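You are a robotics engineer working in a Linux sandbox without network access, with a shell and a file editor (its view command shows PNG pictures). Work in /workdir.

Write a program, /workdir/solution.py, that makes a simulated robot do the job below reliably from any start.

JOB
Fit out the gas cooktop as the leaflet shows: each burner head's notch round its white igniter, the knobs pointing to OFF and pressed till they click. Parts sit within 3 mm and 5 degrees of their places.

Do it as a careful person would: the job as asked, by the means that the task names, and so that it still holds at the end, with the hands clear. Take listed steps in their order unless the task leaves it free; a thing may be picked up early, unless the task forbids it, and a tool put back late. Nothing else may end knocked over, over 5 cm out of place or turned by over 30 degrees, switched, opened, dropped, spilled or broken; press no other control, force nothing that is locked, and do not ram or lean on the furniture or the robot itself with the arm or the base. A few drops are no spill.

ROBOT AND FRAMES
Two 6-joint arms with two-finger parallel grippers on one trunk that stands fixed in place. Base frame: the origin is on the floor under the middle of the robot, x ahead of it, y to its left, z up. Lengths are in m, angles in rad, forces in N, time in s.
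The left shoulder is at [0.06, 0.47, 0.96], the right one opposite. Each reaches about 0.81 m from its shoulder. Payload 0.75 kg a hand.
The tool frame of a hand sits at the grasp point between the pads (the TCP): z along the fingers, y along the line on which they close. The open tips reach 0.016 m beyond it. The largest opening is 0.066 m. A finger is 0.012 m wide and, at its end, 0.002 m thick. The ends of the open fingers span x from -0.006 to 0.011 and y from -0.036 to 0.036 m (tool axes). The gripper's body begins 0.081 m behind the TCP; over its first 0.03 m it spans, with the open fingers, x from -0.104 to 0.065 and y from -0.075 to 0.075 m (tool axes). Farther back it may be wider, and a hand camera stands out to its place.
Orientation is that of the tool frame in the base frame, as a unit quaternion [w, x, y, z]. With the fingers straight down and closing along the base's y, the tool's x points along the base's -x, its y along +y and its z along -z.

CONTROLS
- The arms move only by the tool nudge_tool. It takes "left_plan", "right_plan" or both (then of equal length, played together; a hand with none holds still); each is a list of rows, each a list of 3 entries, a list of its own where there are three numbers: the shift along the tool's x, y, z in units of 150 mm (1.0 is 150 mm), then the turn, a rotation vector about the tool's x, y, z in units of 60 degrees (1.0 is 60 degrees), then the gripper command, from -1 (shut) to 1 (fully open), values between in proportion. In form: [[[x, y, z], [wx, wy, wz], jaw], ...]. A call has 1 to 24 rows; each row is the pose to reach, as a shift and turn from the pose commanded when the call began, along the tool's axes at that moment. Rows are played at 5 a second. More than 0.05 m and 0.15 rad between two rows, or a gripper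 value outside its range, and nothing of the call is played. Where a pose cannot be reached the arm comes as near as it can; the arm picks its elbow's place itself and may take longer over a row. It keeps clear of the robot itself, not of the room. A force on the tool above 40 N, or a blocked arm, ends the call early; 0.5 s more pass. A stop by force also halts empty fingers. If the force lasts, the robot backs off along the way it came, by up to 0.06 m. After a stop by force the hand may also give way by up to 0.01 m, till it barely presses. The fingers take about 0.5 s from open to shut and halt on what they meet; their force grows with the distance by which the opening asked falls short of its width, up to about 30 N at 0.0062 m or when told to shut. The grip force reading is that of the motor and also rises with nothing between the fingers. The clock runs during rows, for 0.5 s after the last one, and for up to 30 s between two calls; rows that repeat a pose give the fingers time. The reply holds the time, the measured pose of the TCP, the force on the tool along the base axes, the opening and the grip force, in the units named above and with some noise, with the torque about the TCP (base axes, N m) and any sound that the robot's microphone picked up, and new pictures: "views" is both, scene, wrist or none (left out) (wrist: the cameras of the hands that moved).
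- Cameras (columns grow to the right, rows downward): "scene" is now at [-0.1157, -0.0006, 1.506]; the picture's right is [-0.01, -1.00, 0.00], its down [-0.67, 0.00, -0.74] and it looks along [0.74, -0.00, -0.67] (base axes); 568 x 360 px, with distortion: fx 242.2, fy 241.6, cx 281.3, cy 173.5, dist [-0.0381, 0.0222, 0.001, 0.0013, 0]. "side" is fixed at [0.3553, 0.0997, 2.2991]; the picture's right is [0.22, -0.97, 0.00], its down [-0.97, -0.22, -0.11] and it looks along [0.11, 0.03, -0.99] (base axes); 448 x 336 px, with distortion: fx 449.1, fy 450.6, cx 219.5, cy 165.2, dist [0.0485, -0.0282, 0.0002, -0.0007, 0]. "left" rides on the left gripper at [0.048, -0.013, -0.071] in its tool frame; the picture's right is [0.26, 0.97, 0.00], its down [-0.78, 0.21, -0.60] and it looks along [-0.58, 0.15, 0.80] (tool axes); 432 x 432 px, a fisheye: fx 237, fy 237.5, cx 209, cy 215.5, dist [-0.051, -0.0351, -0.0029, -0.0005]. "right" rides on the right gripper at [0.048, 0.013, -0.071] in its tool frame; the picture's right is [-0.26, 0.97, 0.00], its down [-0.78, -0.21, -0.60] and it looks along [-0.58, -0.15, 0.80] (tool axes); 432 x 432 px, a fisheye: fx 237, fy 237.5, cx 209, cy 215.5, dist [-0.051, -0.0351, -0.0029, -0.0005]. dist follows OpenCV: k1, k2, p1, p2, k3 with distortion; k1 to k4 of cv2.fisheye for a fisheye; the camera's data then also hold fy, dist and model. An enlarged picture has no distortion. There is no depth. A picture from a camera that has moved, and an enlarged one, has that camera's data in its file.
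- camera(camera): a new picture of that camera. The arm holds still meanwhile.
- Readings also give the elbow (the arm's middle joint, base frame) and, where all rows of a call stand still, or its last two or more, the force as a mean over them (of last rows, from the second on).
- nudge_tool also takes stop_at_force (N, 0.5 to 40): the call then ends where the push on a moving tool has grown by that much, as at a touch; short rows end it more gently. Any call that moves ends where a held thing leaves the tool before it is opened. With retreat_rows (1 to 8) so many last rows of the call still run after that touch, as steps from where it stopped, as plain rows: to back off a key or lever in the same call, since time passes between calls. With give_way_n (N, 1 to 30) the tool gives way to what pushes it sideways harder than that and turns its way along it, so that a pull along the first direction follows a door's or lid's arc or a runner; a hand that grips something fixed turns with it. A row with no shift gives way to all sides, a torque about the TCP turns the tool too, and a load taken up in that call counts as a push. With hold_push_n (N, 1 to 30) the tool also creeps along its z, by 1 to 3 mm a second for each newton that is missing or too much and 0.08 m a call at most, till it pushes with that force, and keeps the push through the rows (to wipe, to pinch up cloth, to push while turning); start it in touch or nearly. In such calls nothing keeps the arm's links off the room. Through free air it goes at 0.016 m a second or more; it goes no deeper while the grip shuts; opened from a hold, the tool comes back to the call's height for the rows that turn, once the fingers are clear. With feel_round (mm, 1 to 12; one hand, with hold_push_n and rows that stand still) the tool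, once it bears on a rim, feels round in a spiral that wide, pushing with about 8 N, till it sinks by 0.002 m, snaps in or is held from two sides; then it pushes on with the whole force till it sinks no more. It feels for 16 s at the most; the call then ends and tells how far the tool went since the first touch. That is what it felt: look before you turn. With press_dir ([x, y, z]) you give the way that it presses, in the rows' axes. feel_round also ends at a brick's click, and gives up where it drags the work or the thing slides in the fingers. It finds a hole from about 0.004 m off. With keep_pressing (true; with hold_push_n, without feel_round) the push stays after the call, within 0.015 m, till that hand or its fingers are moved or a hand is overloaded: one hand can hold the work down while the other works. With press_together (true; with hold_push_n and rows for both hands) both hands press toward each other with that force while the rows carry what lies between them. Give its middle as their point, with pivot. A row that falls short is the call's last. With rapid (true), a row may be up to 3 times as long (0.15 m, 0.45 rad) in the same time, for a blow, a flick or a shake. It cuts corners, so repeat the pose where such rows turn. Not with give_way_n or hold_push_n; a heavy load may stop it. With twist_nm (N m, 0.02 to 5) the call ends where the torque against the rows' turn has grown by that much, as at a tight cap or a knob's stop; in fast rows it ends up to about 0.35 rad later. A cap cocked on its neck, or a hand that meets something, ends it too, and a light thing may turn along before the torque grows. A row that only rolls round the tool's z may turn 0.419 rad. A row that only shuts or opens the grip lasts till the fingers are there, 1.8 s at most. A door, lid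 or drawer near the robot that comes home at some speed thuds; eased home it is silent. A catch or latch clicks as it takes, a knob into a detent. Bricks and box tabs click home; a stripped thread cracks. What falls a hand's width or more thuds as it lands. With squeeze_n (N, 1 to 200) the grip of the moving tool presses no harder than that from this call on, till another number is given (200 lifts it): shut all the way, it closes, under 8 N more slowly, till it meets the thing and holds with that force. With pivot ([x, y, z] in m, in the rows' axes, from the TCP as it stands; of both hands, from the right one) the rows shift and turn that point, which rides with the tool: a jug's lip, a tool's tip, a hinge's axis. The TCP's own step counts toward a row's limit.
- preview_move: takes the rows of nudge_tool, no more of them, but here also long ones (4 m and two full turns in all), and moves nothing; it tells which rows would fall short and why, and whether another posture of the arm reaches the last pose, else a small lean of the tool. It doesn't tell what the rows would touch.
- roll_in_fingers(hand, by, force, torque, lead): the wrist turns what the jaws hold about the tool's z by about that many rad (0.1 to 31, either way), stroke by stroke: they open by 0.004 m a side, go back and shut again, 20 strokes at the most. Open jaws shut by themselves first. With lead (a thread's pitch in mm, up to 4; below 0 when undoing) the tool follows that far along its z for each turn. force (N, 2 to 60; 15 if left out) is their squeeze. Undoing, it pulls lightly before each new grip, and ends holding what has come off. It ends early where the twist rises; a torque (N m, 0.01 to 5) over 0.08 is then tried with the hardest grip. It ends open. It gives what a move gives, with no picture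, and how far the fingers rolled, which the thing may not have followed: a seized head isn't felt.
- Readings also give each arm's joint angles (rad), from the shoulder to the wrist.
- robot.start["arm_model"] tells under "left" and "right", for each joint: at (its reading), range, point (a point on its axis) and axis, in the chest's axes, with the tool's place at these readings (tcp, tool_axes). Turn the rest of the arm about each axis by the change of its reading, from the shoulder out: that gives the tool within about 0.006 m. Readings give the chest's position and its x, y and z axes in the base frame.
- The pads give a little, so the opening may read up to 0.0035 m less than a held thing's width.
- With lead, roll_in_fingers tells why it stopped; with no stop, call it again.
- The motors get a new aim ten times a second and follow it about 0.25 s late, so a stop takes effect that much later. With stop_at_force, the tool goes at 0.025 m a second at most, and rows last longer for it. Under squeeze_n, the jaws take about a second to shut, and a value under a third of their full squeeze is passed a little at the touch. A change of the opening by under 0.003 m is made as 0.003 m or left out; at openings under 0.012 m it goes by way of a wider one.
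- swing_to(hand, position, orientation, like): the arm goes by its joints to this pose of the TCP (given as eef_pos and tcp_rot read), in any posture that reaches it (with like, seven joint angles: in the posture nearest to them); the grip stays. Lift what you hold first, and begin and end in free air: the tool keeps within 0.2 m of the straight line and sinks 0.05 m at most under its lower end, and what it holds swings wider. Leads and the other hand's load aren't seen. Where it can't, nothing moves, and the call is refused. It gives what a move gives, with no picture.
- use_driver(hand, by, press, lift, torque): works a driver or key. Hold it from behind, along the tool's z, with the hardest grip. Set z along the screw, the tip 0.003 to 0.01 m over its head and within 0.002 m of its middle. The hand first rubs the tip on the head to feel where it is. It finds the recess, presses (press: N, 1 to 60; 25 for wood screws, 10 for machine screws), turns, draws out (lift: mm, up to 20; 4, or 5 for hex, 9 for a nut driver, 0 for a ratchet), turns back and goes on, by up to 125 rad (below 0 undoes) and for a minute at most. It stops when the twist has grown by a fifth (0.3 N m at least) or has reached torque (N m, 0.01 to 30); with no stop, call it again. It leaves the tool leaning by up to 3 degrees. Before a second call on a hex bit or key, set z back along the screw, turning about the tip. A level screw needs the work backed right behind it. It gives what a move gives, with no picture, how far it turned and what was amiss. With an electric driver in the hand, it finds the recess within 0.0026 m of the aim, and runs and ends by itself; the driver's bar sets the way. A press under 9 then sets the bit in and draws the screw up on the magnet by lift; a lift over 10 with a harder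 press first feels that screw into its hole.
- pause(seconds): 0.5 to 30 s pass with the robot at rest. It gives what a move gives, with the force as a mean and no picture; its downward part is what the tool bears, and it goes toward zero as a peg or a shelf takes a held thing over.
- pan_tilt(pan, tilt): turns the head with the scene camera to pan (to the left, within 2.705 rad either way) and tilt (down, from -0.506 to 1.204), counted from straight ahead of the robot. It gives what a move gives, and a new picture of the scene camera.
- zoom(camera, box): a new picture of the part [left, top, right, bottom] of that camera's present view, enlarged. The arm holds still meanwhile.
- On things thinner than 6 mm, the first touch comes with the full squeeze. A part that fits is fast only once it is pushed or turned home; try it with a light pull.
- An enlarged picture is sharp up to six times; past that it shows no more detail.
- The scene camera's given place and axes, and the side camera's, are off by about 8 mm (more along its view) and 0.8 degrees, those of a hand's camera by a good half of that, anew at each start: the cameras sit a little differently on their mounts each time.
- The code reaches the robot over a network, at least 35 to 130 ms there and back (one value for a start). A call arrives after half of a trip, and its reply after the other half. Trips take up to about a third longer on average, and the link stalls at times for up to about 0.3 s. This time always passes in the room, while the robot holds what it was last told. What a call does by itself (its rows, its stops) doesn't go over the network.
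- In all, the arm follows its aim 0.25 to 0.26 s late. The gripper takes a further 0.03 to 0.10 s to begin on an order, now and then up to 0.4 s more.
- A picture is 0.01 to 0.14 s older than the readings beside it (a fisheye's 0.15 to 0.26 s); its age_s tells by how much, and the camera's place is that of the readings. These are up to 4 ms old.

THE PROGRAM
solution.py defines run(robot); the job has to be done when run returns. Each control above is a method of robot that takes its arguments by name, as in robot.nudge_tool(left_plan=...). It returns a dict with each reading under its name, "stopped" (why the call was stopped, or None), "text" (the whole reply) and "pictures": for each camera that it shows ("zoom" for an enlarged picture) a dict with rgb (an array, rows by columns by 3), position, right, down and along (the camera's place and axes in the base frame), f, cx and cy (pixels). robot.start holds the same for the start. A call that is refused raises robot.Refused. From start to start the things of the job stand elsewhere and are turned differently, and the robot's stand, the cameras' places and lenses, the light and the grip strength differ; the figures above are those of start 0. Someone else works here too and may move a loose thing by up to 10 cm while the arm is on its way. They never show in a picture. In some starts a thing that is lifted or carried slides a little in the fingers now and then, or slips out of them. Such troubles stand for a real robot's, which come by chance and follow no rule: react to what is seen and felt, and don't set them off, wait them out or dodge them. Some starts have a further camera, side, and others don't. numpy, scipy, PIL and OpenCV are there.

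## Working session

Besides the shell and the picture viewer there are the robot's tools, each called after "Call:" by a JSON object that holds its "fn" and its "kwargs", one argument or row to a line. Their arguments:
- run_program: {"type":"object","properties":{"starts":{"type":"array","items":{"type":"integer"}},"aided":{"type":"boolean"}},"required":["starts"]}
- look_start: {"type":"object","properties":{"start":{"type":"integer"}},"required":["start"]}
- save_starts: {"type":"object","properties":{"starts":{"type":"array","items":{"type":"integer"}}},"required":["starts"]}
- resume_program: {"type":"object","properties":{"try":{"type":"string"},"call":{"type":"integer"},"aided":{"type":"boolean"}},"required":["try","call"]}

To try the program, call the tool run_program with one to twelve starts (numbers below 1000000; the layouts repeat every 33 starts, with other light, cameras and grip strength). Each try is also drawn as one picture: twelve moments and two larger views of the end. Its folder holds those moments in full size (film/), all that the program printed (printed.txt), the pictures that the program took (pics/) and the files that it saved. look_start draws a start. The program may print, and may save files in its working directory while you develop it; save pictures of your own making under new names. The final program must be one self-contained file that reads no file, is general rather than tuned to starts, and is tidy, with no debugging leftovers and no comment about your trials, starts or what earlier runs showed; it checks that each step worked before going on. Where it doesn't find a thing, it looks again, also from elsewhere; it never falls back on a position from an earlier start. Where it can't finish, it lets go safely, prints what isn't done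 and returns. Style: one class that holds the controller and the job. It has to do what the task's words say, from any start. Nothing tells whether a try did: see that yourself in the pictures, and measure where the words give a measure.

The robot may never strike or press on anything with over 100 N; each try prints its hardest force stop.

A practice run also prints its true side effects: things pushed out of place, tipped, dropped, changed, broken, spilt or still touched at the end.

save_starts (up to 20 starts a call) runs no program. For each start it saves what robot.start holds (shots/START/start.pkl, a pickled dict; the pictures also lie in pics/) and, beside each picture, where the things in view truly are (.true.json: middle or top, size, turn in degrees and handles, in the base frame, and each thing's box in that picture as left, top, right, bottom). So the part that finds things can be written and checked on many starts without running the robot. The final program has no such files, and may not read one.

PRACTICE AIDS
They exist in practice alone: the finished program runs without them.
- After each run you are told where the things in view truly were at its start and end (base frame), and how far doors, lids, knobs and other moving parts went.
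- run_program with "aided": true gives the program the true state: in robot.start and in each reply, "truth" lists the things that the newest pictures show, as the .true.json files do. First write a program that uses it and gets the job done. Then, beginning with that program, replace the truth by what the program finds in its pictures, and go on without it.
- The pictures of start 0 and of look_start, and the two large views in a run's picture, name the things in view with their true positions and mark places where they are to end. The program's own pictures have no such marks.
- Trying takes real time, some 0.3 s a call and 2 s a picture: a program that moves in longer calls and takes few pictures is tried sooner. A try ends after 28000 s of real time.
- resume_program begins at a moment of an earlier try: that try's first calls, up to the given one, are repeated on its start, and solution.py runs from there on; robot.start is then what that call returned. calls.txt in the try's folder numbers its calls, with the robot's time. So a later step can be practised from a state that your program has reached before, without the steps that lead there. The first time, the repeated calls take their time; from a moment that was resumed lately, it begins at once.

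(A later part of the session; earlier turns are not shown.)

```bash
cd /workdir; cat src/e_see.py
```

```text
    # ------------------------------------------------------------ the model of the table

    def pose_of(self, part):
        return self.hob @ part.pose if part.fitted else part.pose

    def obstacles(self, without=None):
        return [(COOKTOP.solids, self.hob)] + [
            (part.shape.solids, self.pose_of(part)) for part in self.parts
            if part is not without and part.pose is not None and not (self.held and part is self.held.part)]

    def height_map(self, margin, without=None, leaflet=True):
        """Top of whatever stands within the margin of each 2 mm cell; x from 0 to 1.1 m, y from -0.7 to 1.1 m."""
        heights = np.full((900, 550), self.hob[2, 3] - PLATE * MM, np.float32)
        heights[:, :90] = 0.84
        outlines = []
        for solids, T in self.obstacles(without) + [(LEAFLET, self.leaflet)] * leaflet:
            for is_box, x, y, a, b, _, high in solids:
                outline = np.array([(a * i, b * j, 0) for i, j in CORNERS]) if is_box else circle(b / MM, 0)[:, :3]
                loops = [outline] + ([outline * a / b] if a and not is_box else [])
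                outlines.append((T[2, 3] + high, [apply(T, loop + [x, y, 0])[:, :2] for loop in loops]))
        for top, loops in sorted(outlines, key=lambda item: item[0]):
            cv2.fillPoly(heights, [((loop + [0, 0.7]) * 8000).astype(np.int32) for loop in loops], float(top), shift=4)
        size = 2 * int(margin / 0.002) + 1
        return cv2.dilate(heights, cv2.getStructuringElement(cv2.MORPH_ELLIPSE, (size, size)))

    @staticmethod
    def clearance(heights, poses, points):
        """Least height of the points over the map, for each pose."""
        P = apply(poses, points)
        return (P[..., 2] - sample(heights, (P[..., :2] + [0, 0.7]) * 500)).min(-1)

    # ------------------------------------------------------------ the head camera

    def scene_view(self):
        """The whole table as one sharp picture, put together from four enlarged ones."""
        if self.scene is None:
            self.scene = self.call('pan_tilt', pan=0.23, tilt=0.8)['pictures']['scene']
        whole = make_view(self.scene, camera_pose(self.scene))
        corners = project(whole, grid([0.2, 0.92], [-0.52, 0.9], [TABLE]))
        low, high = np.maximum(corners.min(0), 0), np.minimum(corners.max(0), np.array(whole.valid.shape[::-1]) - 1)
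        scale = 700 / self.scene['f']
        centre, size = (whole.centre - low) * scale, ((high - low) * scale).astype(int)
        mosaic = np.zeros((size[1], size[0], 3), np.uint8)
        for corner in grid([0, 0.48], [0, 0.48]):
            box_pixels = np.r_[low + corner * (high - low), low + (corner + 0.52) * (high - low)]
            tile = self.call('zoom', camera='scene', box=box_pixels.round().astype(int).tolist())['pictures']['zoom']
            ratio = 700 / tile['f']
            warp = np.c_[np.eye(2) * ratio, centre - ratio * np.array([tile['cx'], tile['cy']])]
            cv2.warpAffine(np.asarray(tile['rgb'], np.uint8), warp, tuple(size.tolist()), mosaic, cv2.INTER_LINEAR,
                           cv2.BORDER_TRANSPARENT)
        view = make_view(dict(rgb=mosaic, f=700, cx=centre[0], cy=centre[1]), camera_pose(tile))
        view.blue = view.log[..., 2] - (view.log[..., 0] + view.log[..., 1]) / 2
        around = sample(view.blue, project(view, grid(np.linspace(0.36, 0.8, 40), np.linspace(-0.35, 0.7, 80), [TABLE])))
        view.blue -= np.percentile(around, 35)
        return view

    def hob_edges(self, view, T):
        """What shows of the cooktop at pose T, with the parts on it and in the hand in the way."""
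        others = [(part.shape.solids, T @ part.pose) for part in self.parts if part.fitted]
        return visible_edges(view, COOKTOP, T, others + getattr(view, 'in_hand', []))

    def find_hob(self, view):
        """Looks for the cooktop anywhere in the head camera's view."""
        level = TABLE + PLATE * MM
        places = grid(np.arange(0.38, 0.8, 0.008), np.arange(-0.15, 0.45, 0.008), np.arange(0, 180, 3) * DEG)
        rim = np.array([(x * a, y * b, 0) for x, y in ((120, 215), (120, 100), (120, 0), (0, 215)) for a, b in CORNERS])
        inner, outer = rim * MM, (rim + 45 * np.sign(rim) * (np.abs(rim) > 110)) * MM
        steel = np.clip(view.blue / 0.25, 0, 1)
        scores = np.concatenate([
            sample(steel, project(view, apply(T, inner))).mean(1) - sample(steel, project(view, apply(T, outer))).mean(1)
            for T in (flat(c[:, 0], c[:, 1], level, c[:, 2]) for c in np.array_split(places, 40))])
        x, y, yaw = places[np.argmax(scores)]
        near = grid(span(0.036, 0.003), span(0.027, 0.003), span(6, 1) * DEG)
        fits = []
        for side in (0, np.pi):
            poses = flat(x + near[:, 0], y + near[:, 1], level, yaw + side + near[:, 2])
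            scores = sweep(view, self.hob_edges(view, poses[len(poses) // 2]), poses, 0.002)
            fits += [track(view, lambda T: self.hob_edges(view, T), poses[i], poses[i], [0.02] * 3 + [0.03] * 3,
                           (4, 4, 3, 2, 2, 2)) for i in np.argsort(-scores)[:2]]
        best = max(fits, key=lambda fit: fit.count)
        if best.support < 0.4:
            raise Setback('the cooktop is not to be seen')
        return best.pose

    def best_turn(self, view, shape, T):
        """T turned so that the shape's mark lies on the picture's."""
        if shape.mark is None:
            return T
        poses = T @ turn('z', np.arange(0, 360, 3) * DEG)
        mark = np.c_[shape.mark[:, :6], np.zeros(len(shape.mark))]
        return poses[np.argmax(sweep(view, mark, poses, 0.0015, 2.0))]

    def candidates(self, view, shape, level, others):
        """Places at that level where the head camera's view shows something like the shape, with their fits."""
        step = 0.003 if shape is GRATE else 0.002
        yaws = np.arange(0, 90, 3) * DEG if shape is GRATE else [0.0]
        stuff = view.blue < -0.12 if shape.brass else view.blue > 0.14
        peaks = []
        for x, y in grid(np.arange(0.26, 0.9, 0.12), np.arange(-0.44, 0.9, 0.12)):
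            places = grid(x + span(0.06, step), y + span(0.06, step), yaws)
            local = apply(inv(self.hob), np.c_[places[:, :2], np.zeros(len(places))])
            on_hob = (np.abs(local[:, 0]) < 0.135) & (np.abs(local[:, 1]) < 0.23)
            places = places[on_hob == (level > self.hob[2, 3] - 0.01)]
            poses = flat(places[:, 0], places[:, 1], level, places[:, 2])
            poses = poses[sample(stuff, project(view, apply(poses, shape.face))).mean(1) > 0.65]
            if len(poses):
                edges = visible_edges(view, shape, flat(x, y, level, 0), edges=shape.plain)
                scores = sweep(view, edges, poses, 0.002)
                for _ in range(3):
                    peaks.append((scores.max(), poses[np.argmax(scores)]))
                    scores[norm(poses[:, :2, 3] - peaks[-1][1][:2, 3], axis=1) < 0.02] = -1
        fits = []
        for score, T in sorted(peaks, key=lambda peak: -peak[0]):
            if score < 0.2 or len(fits) == 7:
                break
            if any(norm(T[:2, 3] - fit.pose[:2, 3]) < 0.015 for fit in fits):
                continue
            if len(visible_edges(view, shape, T, others)) < 0.5 * len(visible_edges(view, shape, T)):
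                continue
            for reaches in ((3, 2), (2, 2)):
                T = self.best_turn(view, shape, T)
                fit = track(view, lambda T: visible_edges(view, shape, T, others), T, T,
                            [0.005, 0.005, 0.0005, 0.002, 0.002, 0.1], reaches)
                T = fit.pose
            fit.shape, fit.score = shape, fit.support + 0.5 * sweep(view, visible_edges(view, shape, T), T[None], 0.002)[0]
            fits.append(fit)
        return fits

    def survey(self):
        """Finds the cooktop and all loose parts with the head camera, the arms out of the way."""
        view = self.scene_view()
        seen = self.find_hob(view)
        level = TABLE + PLATE * MM if self.hob is None else self.hob[2, 3]
        upright = flat(*seen[:2, 3], level, yaw_of(seen))
        if self.hob is not None:
            upright = self.scene_fix @ seen
            upright = flat(*upright[:2, 3], level, yaw_of(upright))
        self.hob, self.scene_fix = upright, upright @ inv(seen)
        view.pose = self.scene_fix @ view.pose
        if self.leaflet is None:
            self.leaflet = flat(*upright[:3, 3], 0)
        loose = [part for part in self.parts if not part.fitted]
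        for part in loose:
            part.pose = None
        for ground in (level - PLATE * MM, level):
            shapes, others = {part.shape.name: part.shape for part in loose if part.pose is None}, self.obstacles()
            fits = [fit for shape in shapes.values() for fit in self.candidates(view, shape, ground, others)]
            for fit in sorted(fits, key=lambda fit: -fit.score):
                taken = any(part.pose is not None and norm(part.pose[:2, 3] - fit.pose[:2, 3])
                            < 0.9 * min(max(part.shape.radius, fit.shape.radius), 0.03) + 0.01 for part in loose)
                free = [part for part in loose if part.shape is fit.shape and part.pose is None]
                if free and not taken and fit.score > 0.7:
                    free[0].pose = fit.pose
        self.pair_up()

    def pair_up(self):
        """Of two like parts, the one farther left is for the place farther left. The table reaches at least as far
        as the things on it."""
        for a, b in zip(self.parts[::2], self.parts[1::2]):
            if a.shape is b.shape and not (a.fitted or b.fitted or a.pose is None or b.pose is None):
                if (a.pose[1, 3] > b.pose[1, 3]) != (self.hob[0, 0] > 0):
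                    a.pose, b.pose = b.pose, a.pose
        outline = [apply(self.pose_of(part), part.shape.sole) for part in self.parts if part.pose is not None]
        outline = np.vstack(outline + [apply(self.hob, COOKTOP.edges[:, :3])])[:, :2]
        outline = outline if self.table is None else np.vstack([outline, self.table])
        self.table = np.array([outline.min(0), outline.max(0)])

    # ------------------------------------------------------------ the hand cameras

    def hand_view(self, hand, picture=None, reading=None):
        """The hand camera's view, with the fingers blanked out."""
        picture = picture or self.call('camera', camera=hand)['pictures'][hand]
        tool = self.rejoint(hand, self.read_pose(hand) if reading is None else reading, self.offsets[hand])
        view = make_view(picture, tool @ self.mount[hand])
        view.tool, view.in_hand = tool, []
        fingers = np.zeros_like(view.valid)
        for points in finger_points(self.opening(hand)):
            cv2.fillConvexPoly(fingers, cv2.convexHull(project(view, apply(tool, points)).astype(np.int32)), 1)
        view.valid &= 1 - cv2.dilate(fingers, np.ones((7, 7), np.uint8))
        return view

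    def find_mount(self, hand, shots):
        """Place of the camera on the gripper, from the outline of the open fingers."""
        picture, reading = shots[0]
        view = make_view(dict(picture, rgb=np.mean([shot[0]['rgb'] for shot in shots], 0)),
                         inv(reading) @ camera_pose(picture))
        edges, poses = finger_edges(self.opening(hand)), shift(*grid(*[span(0.0165, 0.0015)] * 3).T)
        normals = image_normals(view, edges[:, :3], edges[:, 3:6])[1] * 3 * edges[:, 6:]
        pixels, grey = project(view, apply(poses, edges[:, :3])), view.log.mean(2)
        contrast = np.clip(sample(grey, pixels + normals) - sample(grey, pixels - normals), -0.7, 0.7).mean(1)
        fit = track(view, lambda T: edges, poses[np.argmax(contrast)], np.eye(4), [0.01] * 6)
        self.mount[hand] = inv(fit.pose) @ view.pose if fit.support > 0.6 else view.pose

    def spot_hob(self, view):
        """The cooktop in the view of a hand camera whose direction is not yet known well."""
        angles = grid(span(8.4, 0.6), span(8.4, 0.6), span(9, 1.5)) * DEG
        turns = np.tile(np.eye(4), (len(angles), 1, 1))
        turns[:, :3, :3] = Rotation.from_rotvec(angles).as_matrix()
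        poses = view.pose @ turns @ inv(view.pose) @ self.hob
        scores = sweep(view, self.hob_edges(view, self.hob), poses, 0.002)
        return max((track(view, lambda T: self.hob_edges(view, T), poses[i], poses[i], [0.02] * 3 + [0.1] * 3,
                          (8, 6, 6, 4, 3, 2, 2)) for i in np.argsort(-scores)[:3]), key=lambda fit: fit.count)

    def calibrate(self):
        """The joint readings are off by fixed angles. Finds them from views of the cooktop in several postures."""
        sightings = []
        for hand in HANDS:
            azimuth, distance = azimuth_of(hand, self.hob[:3, 3]), distance_of(hand, self.hob[:3, 3])
            shots = []
            for aside, back, z, lean, yaw, roll in ((-0.1, 0.0, 0.93, -0.1, 0, -1.1), (-0.2, 0.08, 0.91, 0.25, 0.45, 0),
                                                    (0, 0.2, 0.89, 0.5, 0, 0.2), (0.2, 0.1, 0.91, 0.25, -0.45, 0),
                                                    (0.08, 0.02, 0.93, 0, 0, 1.1)):
                backs, leans = grid(np.arange(-0.1, 0.45, 0.01), np.arange(-0.2, 0.7, 0.05)).T
                poses = flat(*SHOULDER[hand][:2], z, azimuth + aside) @ shift(distance - backs) @ aim(yaw, leans, roll)
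                cost = np.abs(backs - back) + 0.3 * np.abs(leans - lean) + (joint_room(inverse(hand, poses)) < 0.1)
                self.travel(hand, poses[np.argmin(cost)])
                shots.append((self.call('camera', camera=hand)['pictures'][hand], self.read_pose(hand)))
            self.park(hand)
            self.find_mount(hand, shots)
            for picture, reading in shots:
                view = self.hand_view(hand, picture, reading)
                fit = self.spot_hob(view)
                if fit.support > 0.7 and fit.count > 50:
                    spread = inv(fit.weight) + np.diag(np.square([0.0007] * 3 + [0.002] * 3))
                    sightings.append((HANDS.index(hand), reading, inv(reading) @ fit.pose, np.linalg.cholesky(spread)))

        def residuals(x):
            hob, offsets = self.hob @ flat(*x[:4]), x[4:].reshape(2, 6)
            misses = [np.linalg.solve(spread, untwist(inv(self.rejoint(HANDS[i], reading, offsets[i]) @ seen) @ hob))
                      for i, reading, seen, spread in sightings]
            return np.r_[np.ravel(misses), x / ([0.02, 0.02, 0.01, 0.05] + [0.02, 0.01, 0.01, 0.08, 0.02, 0.08] * 2)]

        if min(sum(s[0] == i for s in sightings) for i in (0, 1)) < 2:
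            raise Setback('a hand camera does not show the cooktop')
        x = least_squares(residuals, np.zeros(16), loss='soft_l1', x_scale=0.01).x
        self.offsets = dict(zip(HANDS, x[4:].reshape(2, 6)))
        change = self.hob @ flat(*x[:4]) @ inv(self.hob)
        self.hob, self.scene_fix, self.leaflet = change @ self.hob, change @ self.scene_fix, change @ self.leaflet
        for part in self.parts:
            if part.pose is not None:
                part.pose = change @ part.pose

    def locate_hob(self, view):
        """The cooktop's pose as this view shows it."""
        spread = [0.004, 0.004, 0.002, 0.004, 0.004, 0.015]
        fit = track(view, lambda T: self.hob_edges(view, T), self.hob, self.hob, spread)
        if fit.support < 0.75:
            near = grid(span(0.021, 0.0015), span(0.021, 0.0015), span(4.5, 0.75) * DEG)
            poses = self.hob @ flat(near[:, 0], near[:, 1], 0, near[:, 2])
            T = poses[np.argmax(sweep(view, self.hob_edges(view, self.hob), poses, 0.0015))]
            fit = max(fit, track(view, lambda T: self.hob_edges(view, T), T, T, spread), key=lambda f: f.support)
        if fit.support < 0.55:
            raise Setback('the cooktop is not where it was')
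        self.hob = flat(*fit.pose[:2, 3], self.hob[2, 3], yaw_of(fit.pose))
        return fit

    def locate_part(self, view, part, expected, wide, tilt=0.004):
        """Fit of a part that rests within so far of the expected pose."""
        shape = part.shape
        others = [(solids, T) for solids, T in self.obstacles(part) if norm(T[:2, 3] - expected[:2, 3]) < 0.3]
        near = grid(span(wide, 0.0015), span(wide, 0.0015), span(6, 1.5) * DEG if shape is GRATE else [0.0])
        poses = expected @ flat(near[:, 0], near[:, 1], 0, near[:, 2])
        T = poses[np.argmax(sweep(view, visible_edges(view, shape, expected, others, shape.plain), poses, 0.002))]
        spread = [0.01, 0.01, 0.002, tilt, tilt, 0.1]
        if shape.mark is not None:
            T = track(view, lambda T: visible_edges(view, shape, T, others, shape.plain), T, T, spread, (5, 3)).pose
            T = self.best_turn(view, shape, T)
        prior = expected @ flat(0, 0, 0, yaw_of(inv(expected) @ T))
        return track(view, lambda T: visible_edges(view, shape, T, others), T, prior, spread, (5, 4, 3, 2, 2))

    def locate_held(self, view):
        """Fit of the part in the fingers; it may have slid on the pads or swung about the line on which they close."""
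        shape, grip = self.held.part.shape, self.held.grip
        expected = view.tool @ grip
        others = [(solids, T) for solids, T in self.obstacles() if norm(T[:2, 3] - expected[:2, 3]) < 0.2]

        def fit_from(T, reaches):
            return track(view, lambda T: visible_edges(view, shape, T, others), T, T,
                         [0.0015, 0.0007, 0.001, 0.01, 0.02, 0.02], reaches, grip[:3, :3])

        slides = grid(span(24, 3) * DEG, span(0.008, 0.002), span(0.008, 0.002))
        pad = view.tool @ shift(0.003, 0, 0.011)
        poses = pad @ shift(slides[:, 1], 0, slides[:, 2]) @ turn('y', slides[:, 0]) @ inv(pad) @ expected
        scores = sweep(view, visible_edges(view, shape, expected), poses, 0.0015) - 0.1 * np.abs(slides[:, 0])
        fit = fit_from(expected, (4, 3, 3, 2, 2))
        for other in (fit_from(expected, (8, 6, 4, 3, 2, 2)), fit_from(poses[np.argmax(scores)], (6, 4, 3, 2, 2))):
            fit = other if other.support > fit.support + 0.08 else fit
        if fit.support > 0.45:
            self.held.grip = inv(view.tool) @ fit.pose
        view.in_hand = [(shape.solids, view.tool @ self.held.grip)]
        return fit
```

```bash
cd /workdir; cat src/f_plan.py src/g_handle.py src/h_job.py dev/t_b.py dev/guard.py dev/lg.sh
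```

```text
    # ------------------------------------------------------------ planning

    def goal_poses(self, part):
        """The poses in which a part is in its place."""
        return self.hob @ part.place @ turn('z', np.arange(0, 6.28, part.shape.period or 15 * DEG))

    def rate(self, hand, shape, poses, maps, wanted=slice(None), seating=False):
        """Cost of each hold on a part at each of the poses; infinite where the arm falls short or would touch."""
        tools = poses[:, None] @ shape.holds[wanted]
        q = inverse(hand, np.array([tools, shift(z=shape.clear + 0.02) @ tools]))
        room = joint_room(q).min(0)
        usable = (room > 0) & (tools[..., 1, 3] - HAND * tools[..., 1, 2] > -0.47)
        fingers, body = hand_points(shape.opening)
        fingers = fingers[fingers[:, 2] < (0.01 if seating else 0.02)]
        tight = [self.clearance(heights, tools[usable], points) for heights, points in zip(maps, (fingers, body, fingers))]
        cost = np.full(room.shape, np.inf)
        cost[usable] = (0.25 / (room[usable] + 0.06) + 0.6 * q[0][usable][:, 3] ** 2 + 0.05 * q[0][usable][:, 5] ** 2
                        + np.where((tight[0] > -0.0005) & (tight[1] > 0.008), 0, np.inf)
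                        + 1.5 * (tight[2] < -0.0005) + 1.0 * (tight[1] < 0.02))
        full = np.full((len(poses), len(shape.holds)), np.inf)
        full[:, wanted] = cost + shape.effort[wanted] / 2
        return full

    def maps_without(self, part):
        return [self.height_map(margin, part) for margin in (0.003, 0.01, 0.009)]

    def free_spots(self, part, heights):
        """Poses in which a part can be put down, in groups that differ only in their turn; those that both arms
        reach best come first."""
        shape, plate = part.shape, self.hob[2, 3]
        spots = grid(np.arange(0.3, 0.85, 0.01), np.arange(-0.4, 0.7, 0.01))
        spots = np.vstack([part.pose[:2, 3], spots[np.argsort(np.maximum(*(distance_of(h, spots) for h in HANDS)))]])
        yaws = yaw_of(part.pose) + np.arange(0, 360, 15) * DEG
        feet, groups = shape.pegs * 1.1 if shape is GRATE else circle(0.7 * shape.radius / MM, 0, count=12)[:, :3], []
        for spot in spots:
            if len(groups) == 30:
                break
            if any(norm(spot - group[0, :2, 3]) < 0.018 for group in groups):
                continue
            poses = flat(*spot, plate, yaws if shape is GRATE else yaws[:1])
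            ends = apply(poses, feet)
            raised = (np.abs(apply(inv(self.hob), ends)[..., :2]) < [0.135, 0.23]).all((1, 2)) & (shape.radius > 0.05)
            poses[~raised, 2, 3] -= PLATE * MM
            good = ((ends[..., :2] > self.table[0]) & (ends[..., :2] < self.table[1])).all((1, 2))
            good &= self.clearance(heights, poses, shape.sole) > -0.001
            if good.any():
                groups.append(poses[good] if shape is GRATE else poses[0] @ turn('z', yaws - yaws[0]))
        return groups

    def plan(self, part):
        """The cheapest way to bring a part to its place: at once, or by way of a spot where it is taken anew."""
        shape, goals, maps = part.shape, self.goal_poses(part), self.maps_without(part)
        take = {hand: self.rate(hand, shape, part.pose[None], maps)[0] for hand in HANDS}
        give = {hand: 1.5 * self.rate(hand, shape, goals, maps, seating=True) for hand in HANDS}
        moves = []

        def consider(hand, poses, costs, final):
            where, hold = np.unravel_index(np.argmin(costs), costs.shape)
            moves.append(Record(cost=costs[where, hold], part=part, hand=hand, hold=shape.holds[hold],
                                target=poses[where], final=final))

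        for hand in HANDS:
            consider(hand, goals, take[hand] + give[hand], True)
        if min(move.cost for move in moves) > min(give[hand].min() for hand in HANDS) + 6:
            onward = {hand: give[hand].min(0) for hand in HANDS}
            for poses in self.free_spots(part, maps[2]):
                there = {hand: self.rate(hand, shape, poses, maps, np.isfinite(take[hand]) | np.isfinite(onward[hand]))
                         for hand in HANDS}
                rest = np.min([(there[hand] + onward[hand]).min(1) for hand in HANDS], 0)[:, None]
                for hand in HANDS:
                    consider(hand, poses, 0.6 * (take[hand] + there[hand]) + rest + 3, False)
        return min(moves, key=lambda move: move.cost)

    def next_part(self):
        """The leaflet's first part that is not yet fitted; of a pair, the one whose place is harder to reach."""
        for pair in zip(self.parts[::2], self.parts[1::2]):
            left_over = [part for part in pair if not part.fitted]
            if left_over:
                return max(left_over, key=lambda part: distance_of('left', (self.hob @ part.place)[:3, 3]))
        return None

    # ------------------------------------------------------------ handling

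    def refresh(self, hand, part, wide):
        """Finds a loose part with the hand's camera and notes its pose; tells how far that has changed."""
        before, askew = part.pose, tilt_of(part.pose) > 1.5 * DEG
        fit = self.locate_part(self.hand_view(hand), part, before, wide, 0.1 if askew else 0.004)
        if fit.support < 0.5:
            raise Setback(f'the {part.shape.name} is not where it was')
        part.pose = fit.pose if askew else flat(*fit.pose[:3, 3], yaw_of(fit.pose))
        if not part.shape.period:
            part.pose = part.pose @ turn('z', yaw_of(inv(part.pose) @ before))
        return gap(part.pose, before)

    def pick(self, move):
        """Takes the part; gives up before touching it if it lies otherwise than the move was planned for."""
        hand, part, shape = move.hand, move.part, move.part.shape
        tips = np.array([(0.003, side * shape.opening / 2, 0.016) for side in (1, -1)])
        depth = shape.height - apply(move.hold, tips)[:, 2].min() + 0.008
        self.park(HANDS[hand == 'left'])
        self.travel(hand, within_reach(hand, shift(z=depth + 0.03) @ part.pose @ move.hold), shape.opening)
        change = self.refresh(hand, part, 0.012)
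        if norm(change[:3]) > 0.009 or norm(change[3:]) > 8 * DEG:
            return False
        self.settle(hand, shift(z=depth) @ part.pose @ move.hold, tips, 0.002)
        self.refresh(hand, part, 0.0045)
        self.settle(hand, part.pose @ move.hold, tips, 0.0012, depth)
        self.set_jaw(hand, 0.0, squeeze_n=shape.squeeze)
        if not -0.005 < self.opening(hand) - shape.width < 0.004:
            raise Setback(f'the fingers missed the {shape.name}')
        grip = inv(self.tool(hand)) @ part.pose
        grip[1, 3] = inv(move.hold)[1, 3]
        self.held = Record(part=part, hand=hand, grip=grip)
        self.rise(hand, 0.02 + (shape.clear if part.pose[2, 3] > self.hob[2, 3] - 0.01 else 0))
        return True

    def load_pose(self):
        return self.tool(self.held.hand) @ self.held.grip

    def look_at_load(self, with_hob=False):
        view = self.hand_view(self.held.hand)
        if self.locate_held(view).support < 0.3:
            raise Setback(f'the {self.held.part.shape.name} does not show in the fingers')
        if with_hob:
            self.locate_hob(view)

    def carry(self, target):
        """Takes the held part, level and no higher than needed, round the shoulder to the target pose."""
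        hand, shape = self.held.hand, self.held.part.shape
        start, end = self.tool(hand), target @ inv(self.held.grip)
        heights, with_leaflet = self.height_map(0.012, leaflet=False), self.height_map(0.012)
        points = np.vstack([apply(self.held.grip, shape.sole), *hand_points(shape.width)])
        share, steps = np.linspace(0, 1, 25), np.abs(np.arange(25)[:, None] - np.arange(25))
        polar = np.array([(azimuth_of(hand, T[:3, 3]), distance_of(hand, T[:3, 3])) for T in (start, end)])
        azimuth, distance = (polar[0] + (polar[1] - polar[0]) * share[:, None]).T
        turned = wrap(yaw_of(target) - yaw_of(self.load_pose()))
        options = []
        for angle, bow in grid([turned, turned - np.sign(turned) * 2 * np.pi], [0, 0.03, 0.07, -0.04]):
            path = turn('z', angle * (share - 1)) @ end
            out = distance - bow * np.sin(np.pi * share)
            path[:, :2, 3] = SHOULDER[hand][:2] + out[:, None] * np.c_[np.cos(azimuth), np.sin(azimuth)]
            needed = np.r_[start[2, 3], end[2, 3] + 0.012 - self.clearance(heights, path[1:-1], points), end[2, 3]]
            path[:, 2, 3] = (needed - 0.008 * np.maximum(steps - 2, 0)).max(1)
            path = within_reach(hand, path)
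            q = inverse(hand, path)
            options.append(((np.abs(np.diff(q, axis=0)).max(1) ** 2).sum() + 5 * max(0, 0.05 - joint_room(q[1:-1]).min())
                            + 0.05 * (self.clearance(with_leaflet, path, points) < 0).sum(), path))
        path = min(options, key=lambda option: option[0])[1]
        length = max(norm(np.diff(path[:, :3, 3], axis=0), axis=1).sum() / 0.025, abs(turned) / 0.12)
        path = path[np.unique(np.linspace(0, 24, int(length) + 2).round().astype(int))]
        self.play(hand, [path[0], *path, path[-1], path[-1]])

    def hover(self, target, height, tolerance):
        """Settles the held part so far above a pose."""
        shape, grip = self.held.part.shape, self.held.grip
        self.settle(self.held.hand, shift(z=height) @ target @ inv(grip), apply(grip, shape.pegs), tolerance)

    def lower(self, target, beyond):
        """Takes the held part straight down, so far past the height of the target pose."""
        return self.glide(self.held.hand, np.array([0, 0, target[2, 3] - self.load_pose()[2, 3] - beyond]), 0.004)

    def let_go(self):
        hand, part = self.held.hand, self.held.part
        self.relax(hand)
        self.held, part.pose = None, self.load_pose()
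        self.set_jaw(hand, part.shape.opening, squeeze_n=200)
        self.rise(hand, 0.035)
        self.set_jaw(hand, part.shape.opening)

    def put_down(self, target):
        part = self.held.part
        self.carry(shift(z=0.025) @ target)
        self.look_at_load()
        self.hover(target, 0.012, 0.002)
        self.lower(target, 0.001)
        self.let_go()
        part.pose = target

    def press_home(self, hand):
        """Presses down in short steps until the knob clicks."""
        return any(self.glide(hand, np.array([0, 0, -0.003])).get('heard') == 'snap' for _ in range(7))

    def insert(self, goal):
        """Lowers the held part into its pose on the cooktop; tells whether it went in."""
        hand, shape = self.held.hand, self.held.part.shape
        self.hover(self.hob @ goal, shape.clear + 0.01, 0.002)
        self.look_at_load(True)
        toward = self.target[hand][:3, 2] * [1, 1, 0]
        hook = 0.003 * toward / norm(toward) if shape is RING else np.zeros(3)
        self.hover(shift(*-hook) @ self.hob @ goal, shape.depth + 0.004, 0.0007)
        reply = self.lower(self.hob @ goal, 0.001)
        if shape is RING:
            self.glide(hand, 1.6 * hook, 0.002)
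        if shape is KNOB and self.load_pose()[2, 3] < (self.hob @ goal)[2, 3] + 0.008:
            return reply.get('heard') == 'snap' or self.press_home(hand)
        for _ in range(2):
            if self.load_pose()[2, 3] < (self.hob @ goal)[2, 3] + 0.0025:
                return True
            self.relax(hand)
            self.lower(self.hob @ goal, 0.001)
        return self.load_pose()[2, 3] < (self.hob @ goal)[2, 3] + 0.0025

    def seat(self, target):
        hand, part, shape = self.held.hand, self.held.part, self.held.part.shape
        goal = inv(self.hob) @ target
        self.carry(shift(z=shape.clear + 0.015) @ target)
        for attempt in range(3):
            self.look_at_load(True)
            home = self.insert(goal)
            if home or attempt == 2:
                break
            self.relax(hand)
            self.rise(hand, shape.clear + 0.012)
            self.set_jaw(hand, 0.0)
        self.let_go()
        if self.inspect(hand, part, goal) and (home or shape is not KNOB):
            part.fitted, part.pose = True, goal

    def inspect(self, hand, part, goal):
        """Whether the hand's camera shows the part in its pose on the cooktop; notes where it is."""
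        view = self.hand_view(hand)
        view.in_hand = [(part.shape.solids, self.hob @ goal)]
        hob = self.locate_hob(view).pose
        fit = self.locate_part(view, part, hob @ goal, 0.006, 0.1)
        if fit.support < 0.4:
            raise Setback(f'the {part.shape.name} does not show in its place')
        part.pose = self.hob @ inv(hob) @ fit.pose
        self.error = error = untwist(inv(hob @ goal) @ fit.pose)
        return norm(error[:3]) < 0.003 and norm(error[3:5]) < 3 * DEG and abs(error[5]) < 3.5 * DEG

    # ------------------------------------------------------------ the job

    def still_holding(self):
        hand, shape = self.held.hand, self.held.part.shape
        self.set_jaw(hand, 0.0)
        return self.opening(hand) > shape.width - 0.005 and self.locate_held(self.hand_view(hand)).support > 0.3

    def start_over(self):
        """Puts back what is in the fingers, takes both arms out of the way and looks at everything anew."""
        if self.held and self.still_holding():
            self.rise(self.held.hand, 0.03)
            self.put_down(self.held.part.pose)
        self.held = None
        for hand in HANDS:
            if not self.parked[hand]:
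                self.set_jaw(hand, min(self.opening(hand) + 0.016, MAX_OPENING), squeeze_n=200)
                self.rise(hand, 0.06)
                self.swing_home(hand)
        self.survey()

    def work_on(self, part):
        if part.pose is None:
            raise Setback(f'the {part.shape.name} is not to be seen')
        move = self.plan(part)
        if np.isinf(move.cost):
            raise Setback(f'the {part.shape.name} is out of reach')
        if self.pick(move):
            self.look_at_load()
            (self.seat if move.final else self.put_down)(move.target)
def run(robot):
    s=Dev(robot); notes=[]
    try:
        if not s.resume():
            for h in HANDS: s.swing_home(h)
            s.survey(); s.calibrate(); s.mark('calibrated')
        setbacks=0
        for k in range(40):
            p=s.next_part()
            if p is None or setbacks>3: break
            try: s.work_on(p); s.mark(p.shape.name)
            except Setback as e:
                setbacks+=1; s.mark('setback'); log('SETBACK',e); notes.append('%d %s'%(s.n,str(e)[:50]))
                if 'is out of reach' in str(e): p.fitted=True; p.pose=inv(s.hob)@p.pose; setbacks-=1; continue
                s.start_over()
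        for h in HANDS: s.park(h)
        s.scene_view()
        log('END',[s.true_error(p) for p in s.parts])
    except Exception as e: traceback.print_exc(file=LOG); notes.append('EXC '+repr(e)[:80])
    print(sum(p.fitted for p in s.parts),notes)
import faulthandler, sys
faulthandler.dump_traceback_later(WATCH, exit=True, file=sys.__stderr__)
sed 's/\(miss.*\) F \[.*/\1/' $1/log.txt | awk '/miss \[/{sub(/.*miss /,""); gsub(/  +/," "); printf "%s",$0; next}{print " " $0}'
```

```bash
cd /workdir; ls dev; ls runs | tail -20
```

```text
ba1.py
ba2.py
base0.py
build.py
c1.py
c2.py
c3.py
c4.py
cal.pkl
cal.py
fing.pkl
fing.py
fr1.py
fr2.py
geo.py
geo2.py
geo3.py
geo4.py
geo5.py
guard.py
hb.py
kin1.py
kin2.py
lay2.py
lay3.py
ld.py
lg.sh
mock0.py
mont.py
off.py
plan1.py
poses.pkl
r1.py
r2.py
r3.py
reach.py
src_ctx3
st1.py
t_a.py
t_b.py
t_collect.py
t_fr.py
t_harness.py
t_start.py
v1.py
v2.py
vis0.py
020_start2
020_start7
021_start0
022_start0
023_start0
024_start0
024_start1
024_start2
024_start3
025_start0
026_start0
027_start0
028_start0
028_start1
028_start2
028_start3
029_start0
030_start0
031_start0
032_start0
```

Call:
{"fn": "resume_program", "kwargs": {
  "try": "028_start3",
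  "call": 32,
  "aided": true
}}

```text
start 3: the program ran to its end; ended at 97 s after 8 calls; force stops 0; side effects: none; picture: runs/033_start3/film.png
truly, at the start (base frame, m): gas cooktop middle [0.58, 0.128, 0.777], turned -98.0 degrees; drip ring middle [0.455, 0.604, 0.747], turned -22.0 degrees; large burner head middle [0.356, -0.025, 0.752], turned 176.0 degrees; large burner cap middle [0.356, 0.294, 0.747], turned -60.0 degrees; burner grate middle [0.726, 0.505, 0.765], turned 152.0 degrees; knob bezel middle [0.454, 0.458, 0.744], turned -67.0 degrees; drip ring middle [0.412, -0.272, 0.747], turned -134.0 degrees; small burner head middle [0.332, 0.449, 0.752], turned -102.0 degrees; small burner cap middle [0.375, 0.048, 0.747], turned -90.0 degrees; burner grate middle [0.633, -0.241, 0.765], turned 99.0 degrees; knob bezel middle [0.346, -0.106, 0.744], turned 20.0 degrees; control knob middle [0.356, 0.196, 0.752], turned 151.0 degrees; control knob middle [0.348, 0.121, 0.752], turned 160.0 degrees
truly, at the end (base frame, m): gas cooktop middle [0.577, 0.13, 0.777], turned -98.0 degrees; drip ring middle [0.455, 0.604, 0.747], turned -22.0 degrees; large burner head middle [0.356, -0.025, 0.752], turned 176.0 degrees; large burner cap middle [0.356, 0.294, 0.747], turned -60.0 degrees; burner grate middle [0.726, 0.505, 0.765], turned 152.0 degrees; knob bezel middle [0.454, 0.458, 0.744], turned -67.0 degrees; drip ring middle [0.412, -0.272, 0.747], turned -134.0 degrees; small burner head middle [0.332, 0.449, 0.752], turned -102.0 degrees; small burner cap middle [0.375, 0.048, 0.747], turned -90.0 degrees; burner grate middle [0.633, -0.241, 0.765], turned 99.0 degrees; knob bezel middle [0.346, -0.106, 0.744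], turned 20.0 degrees; control knob middle [0.356, 0.196, 0.752], turned 151.0 degrees; control knob middle [0.348, 0.121, 0.752], turned 160.0 degrees; leaflet middle [0.878, 0.138, 0.873], turned -90.0 degrees
EXC
```

```bash
cd /workdir; cat runs/033_start3/log.txt; cat runs/033_start3/calls.txt | tail -12 | cut -c1-200; ls runs/033_start3
```

```text
start 84.2 [0.2954, 0.602, 1.0484] 85 /workdir/runs/033_start3
resumed /workdir/runs/028_start3/state_32.pkl 0.0002999999999999669
35  hob [0.0 0.1 0.4 | 0.1 -0.0 0.1] sup 0.93 155
36    miss [1. 1. 0.] F [0.0, 0.6, 3.5]
36 above q3 1.11 err r,t,z [0.1 1.4 0.1] rot [-0.  0. -0.] F [-0.4  0.5  3.5] op 0.0340 hob [0.58, 0.128] -98.0
37 down q3 1.12 err r,t,z [2.  1.2 4.6] rot [-0.1 -0.6  0. ] F [7.  0.5 8.5] op 0.0340 hob [0.58, 0.128] -98.0
38 pinched q3 1.11 err r,t,z [7.8 0.3 7.4] rot [-0.1 -2.1  0.1] F [5.  0.1 1.9] op 0.0092 hob [0.58, 0.128] -98.0
40 STOP stopped in row 4 (left hand): the held thing left the tool; the commanded pose is now the measured one
40 TEXT stopped in row 4 (left hand): the held thing left the tool; the commanded pose is now the measured one
Traceback (most recent call last):
  File "solution.py", line 1353, in run
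    s.glide(h,-0.015*r-[0,0,down-0.004],0.003); rep('ramp')
    ~~~~~~~^^^^^^^^^^^^^^^^^^^^^^^^^^^^^^^^^^^
  File "solution.py", line 632, in glide
    return self.play(hand, list(shift(*np.outer(way, shares)) @ self.target[hand]), **options)
           ~~~~~~~~~^^^^^^^^^^^^^^^^^^^^^^^^^^^^^^^^^^^^^^^^^^^^^^^^^^^^^^^^^^^^^^^^^^^^^^^^^^
  File "solution.py", line 611, in play
    raise Setback(reply['stopped'] or 'a pose was out of reach')
<run_path>.Setback: stopped in row 4 (left hand): the held thing left the tool; the commanded pose is now the measured one
29 75.9 s camera
30 78.7 s nudge_tool
31 78.8 s camera
32 84.2 s nudge_tool
33 89.6 s nudge_tool
34 90.6 s nudge_tool
35 90.6 s camera
36 92.5 s nudge_tool
37 94.0 s nudge_tool
38 95.2 s nudge_tool
39 95.2 s camera
40 96.9 s nudge_tool
calls.txt
film
film.png
fit_0035.png
log.txt
pics
printed.txt
solution.py
view_35.pkl
view_39.pkl
```

```bash
cd /workdir; ls runs/033_start3/pics runs/033_start3/film; python3 - <<'E'
import cv2,glob,numpy as np
fs=sorted(glob.glob('runs/033_start3/pics/*left.png'))
ims=[cv2.resize(cv2.imread(f),None,fx=1.5,fy=1.5) for f in fs[-2:]]
cv2.imwrite('/tmp/a.png',np.hstack(ims))
E
```

```text
runs/033_start3/film:
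00_0s.png
01_5s.png
02_38s.png
03_46s.png
04_52s.png
05_57s.png
06_73s.png
07_79s.png
08_84s.png
09_90s.png
10_95s.png
11_97s.png

runs/033_start3/pics:
046_left.json
046_left.png
051_left.json
051_left.png
```

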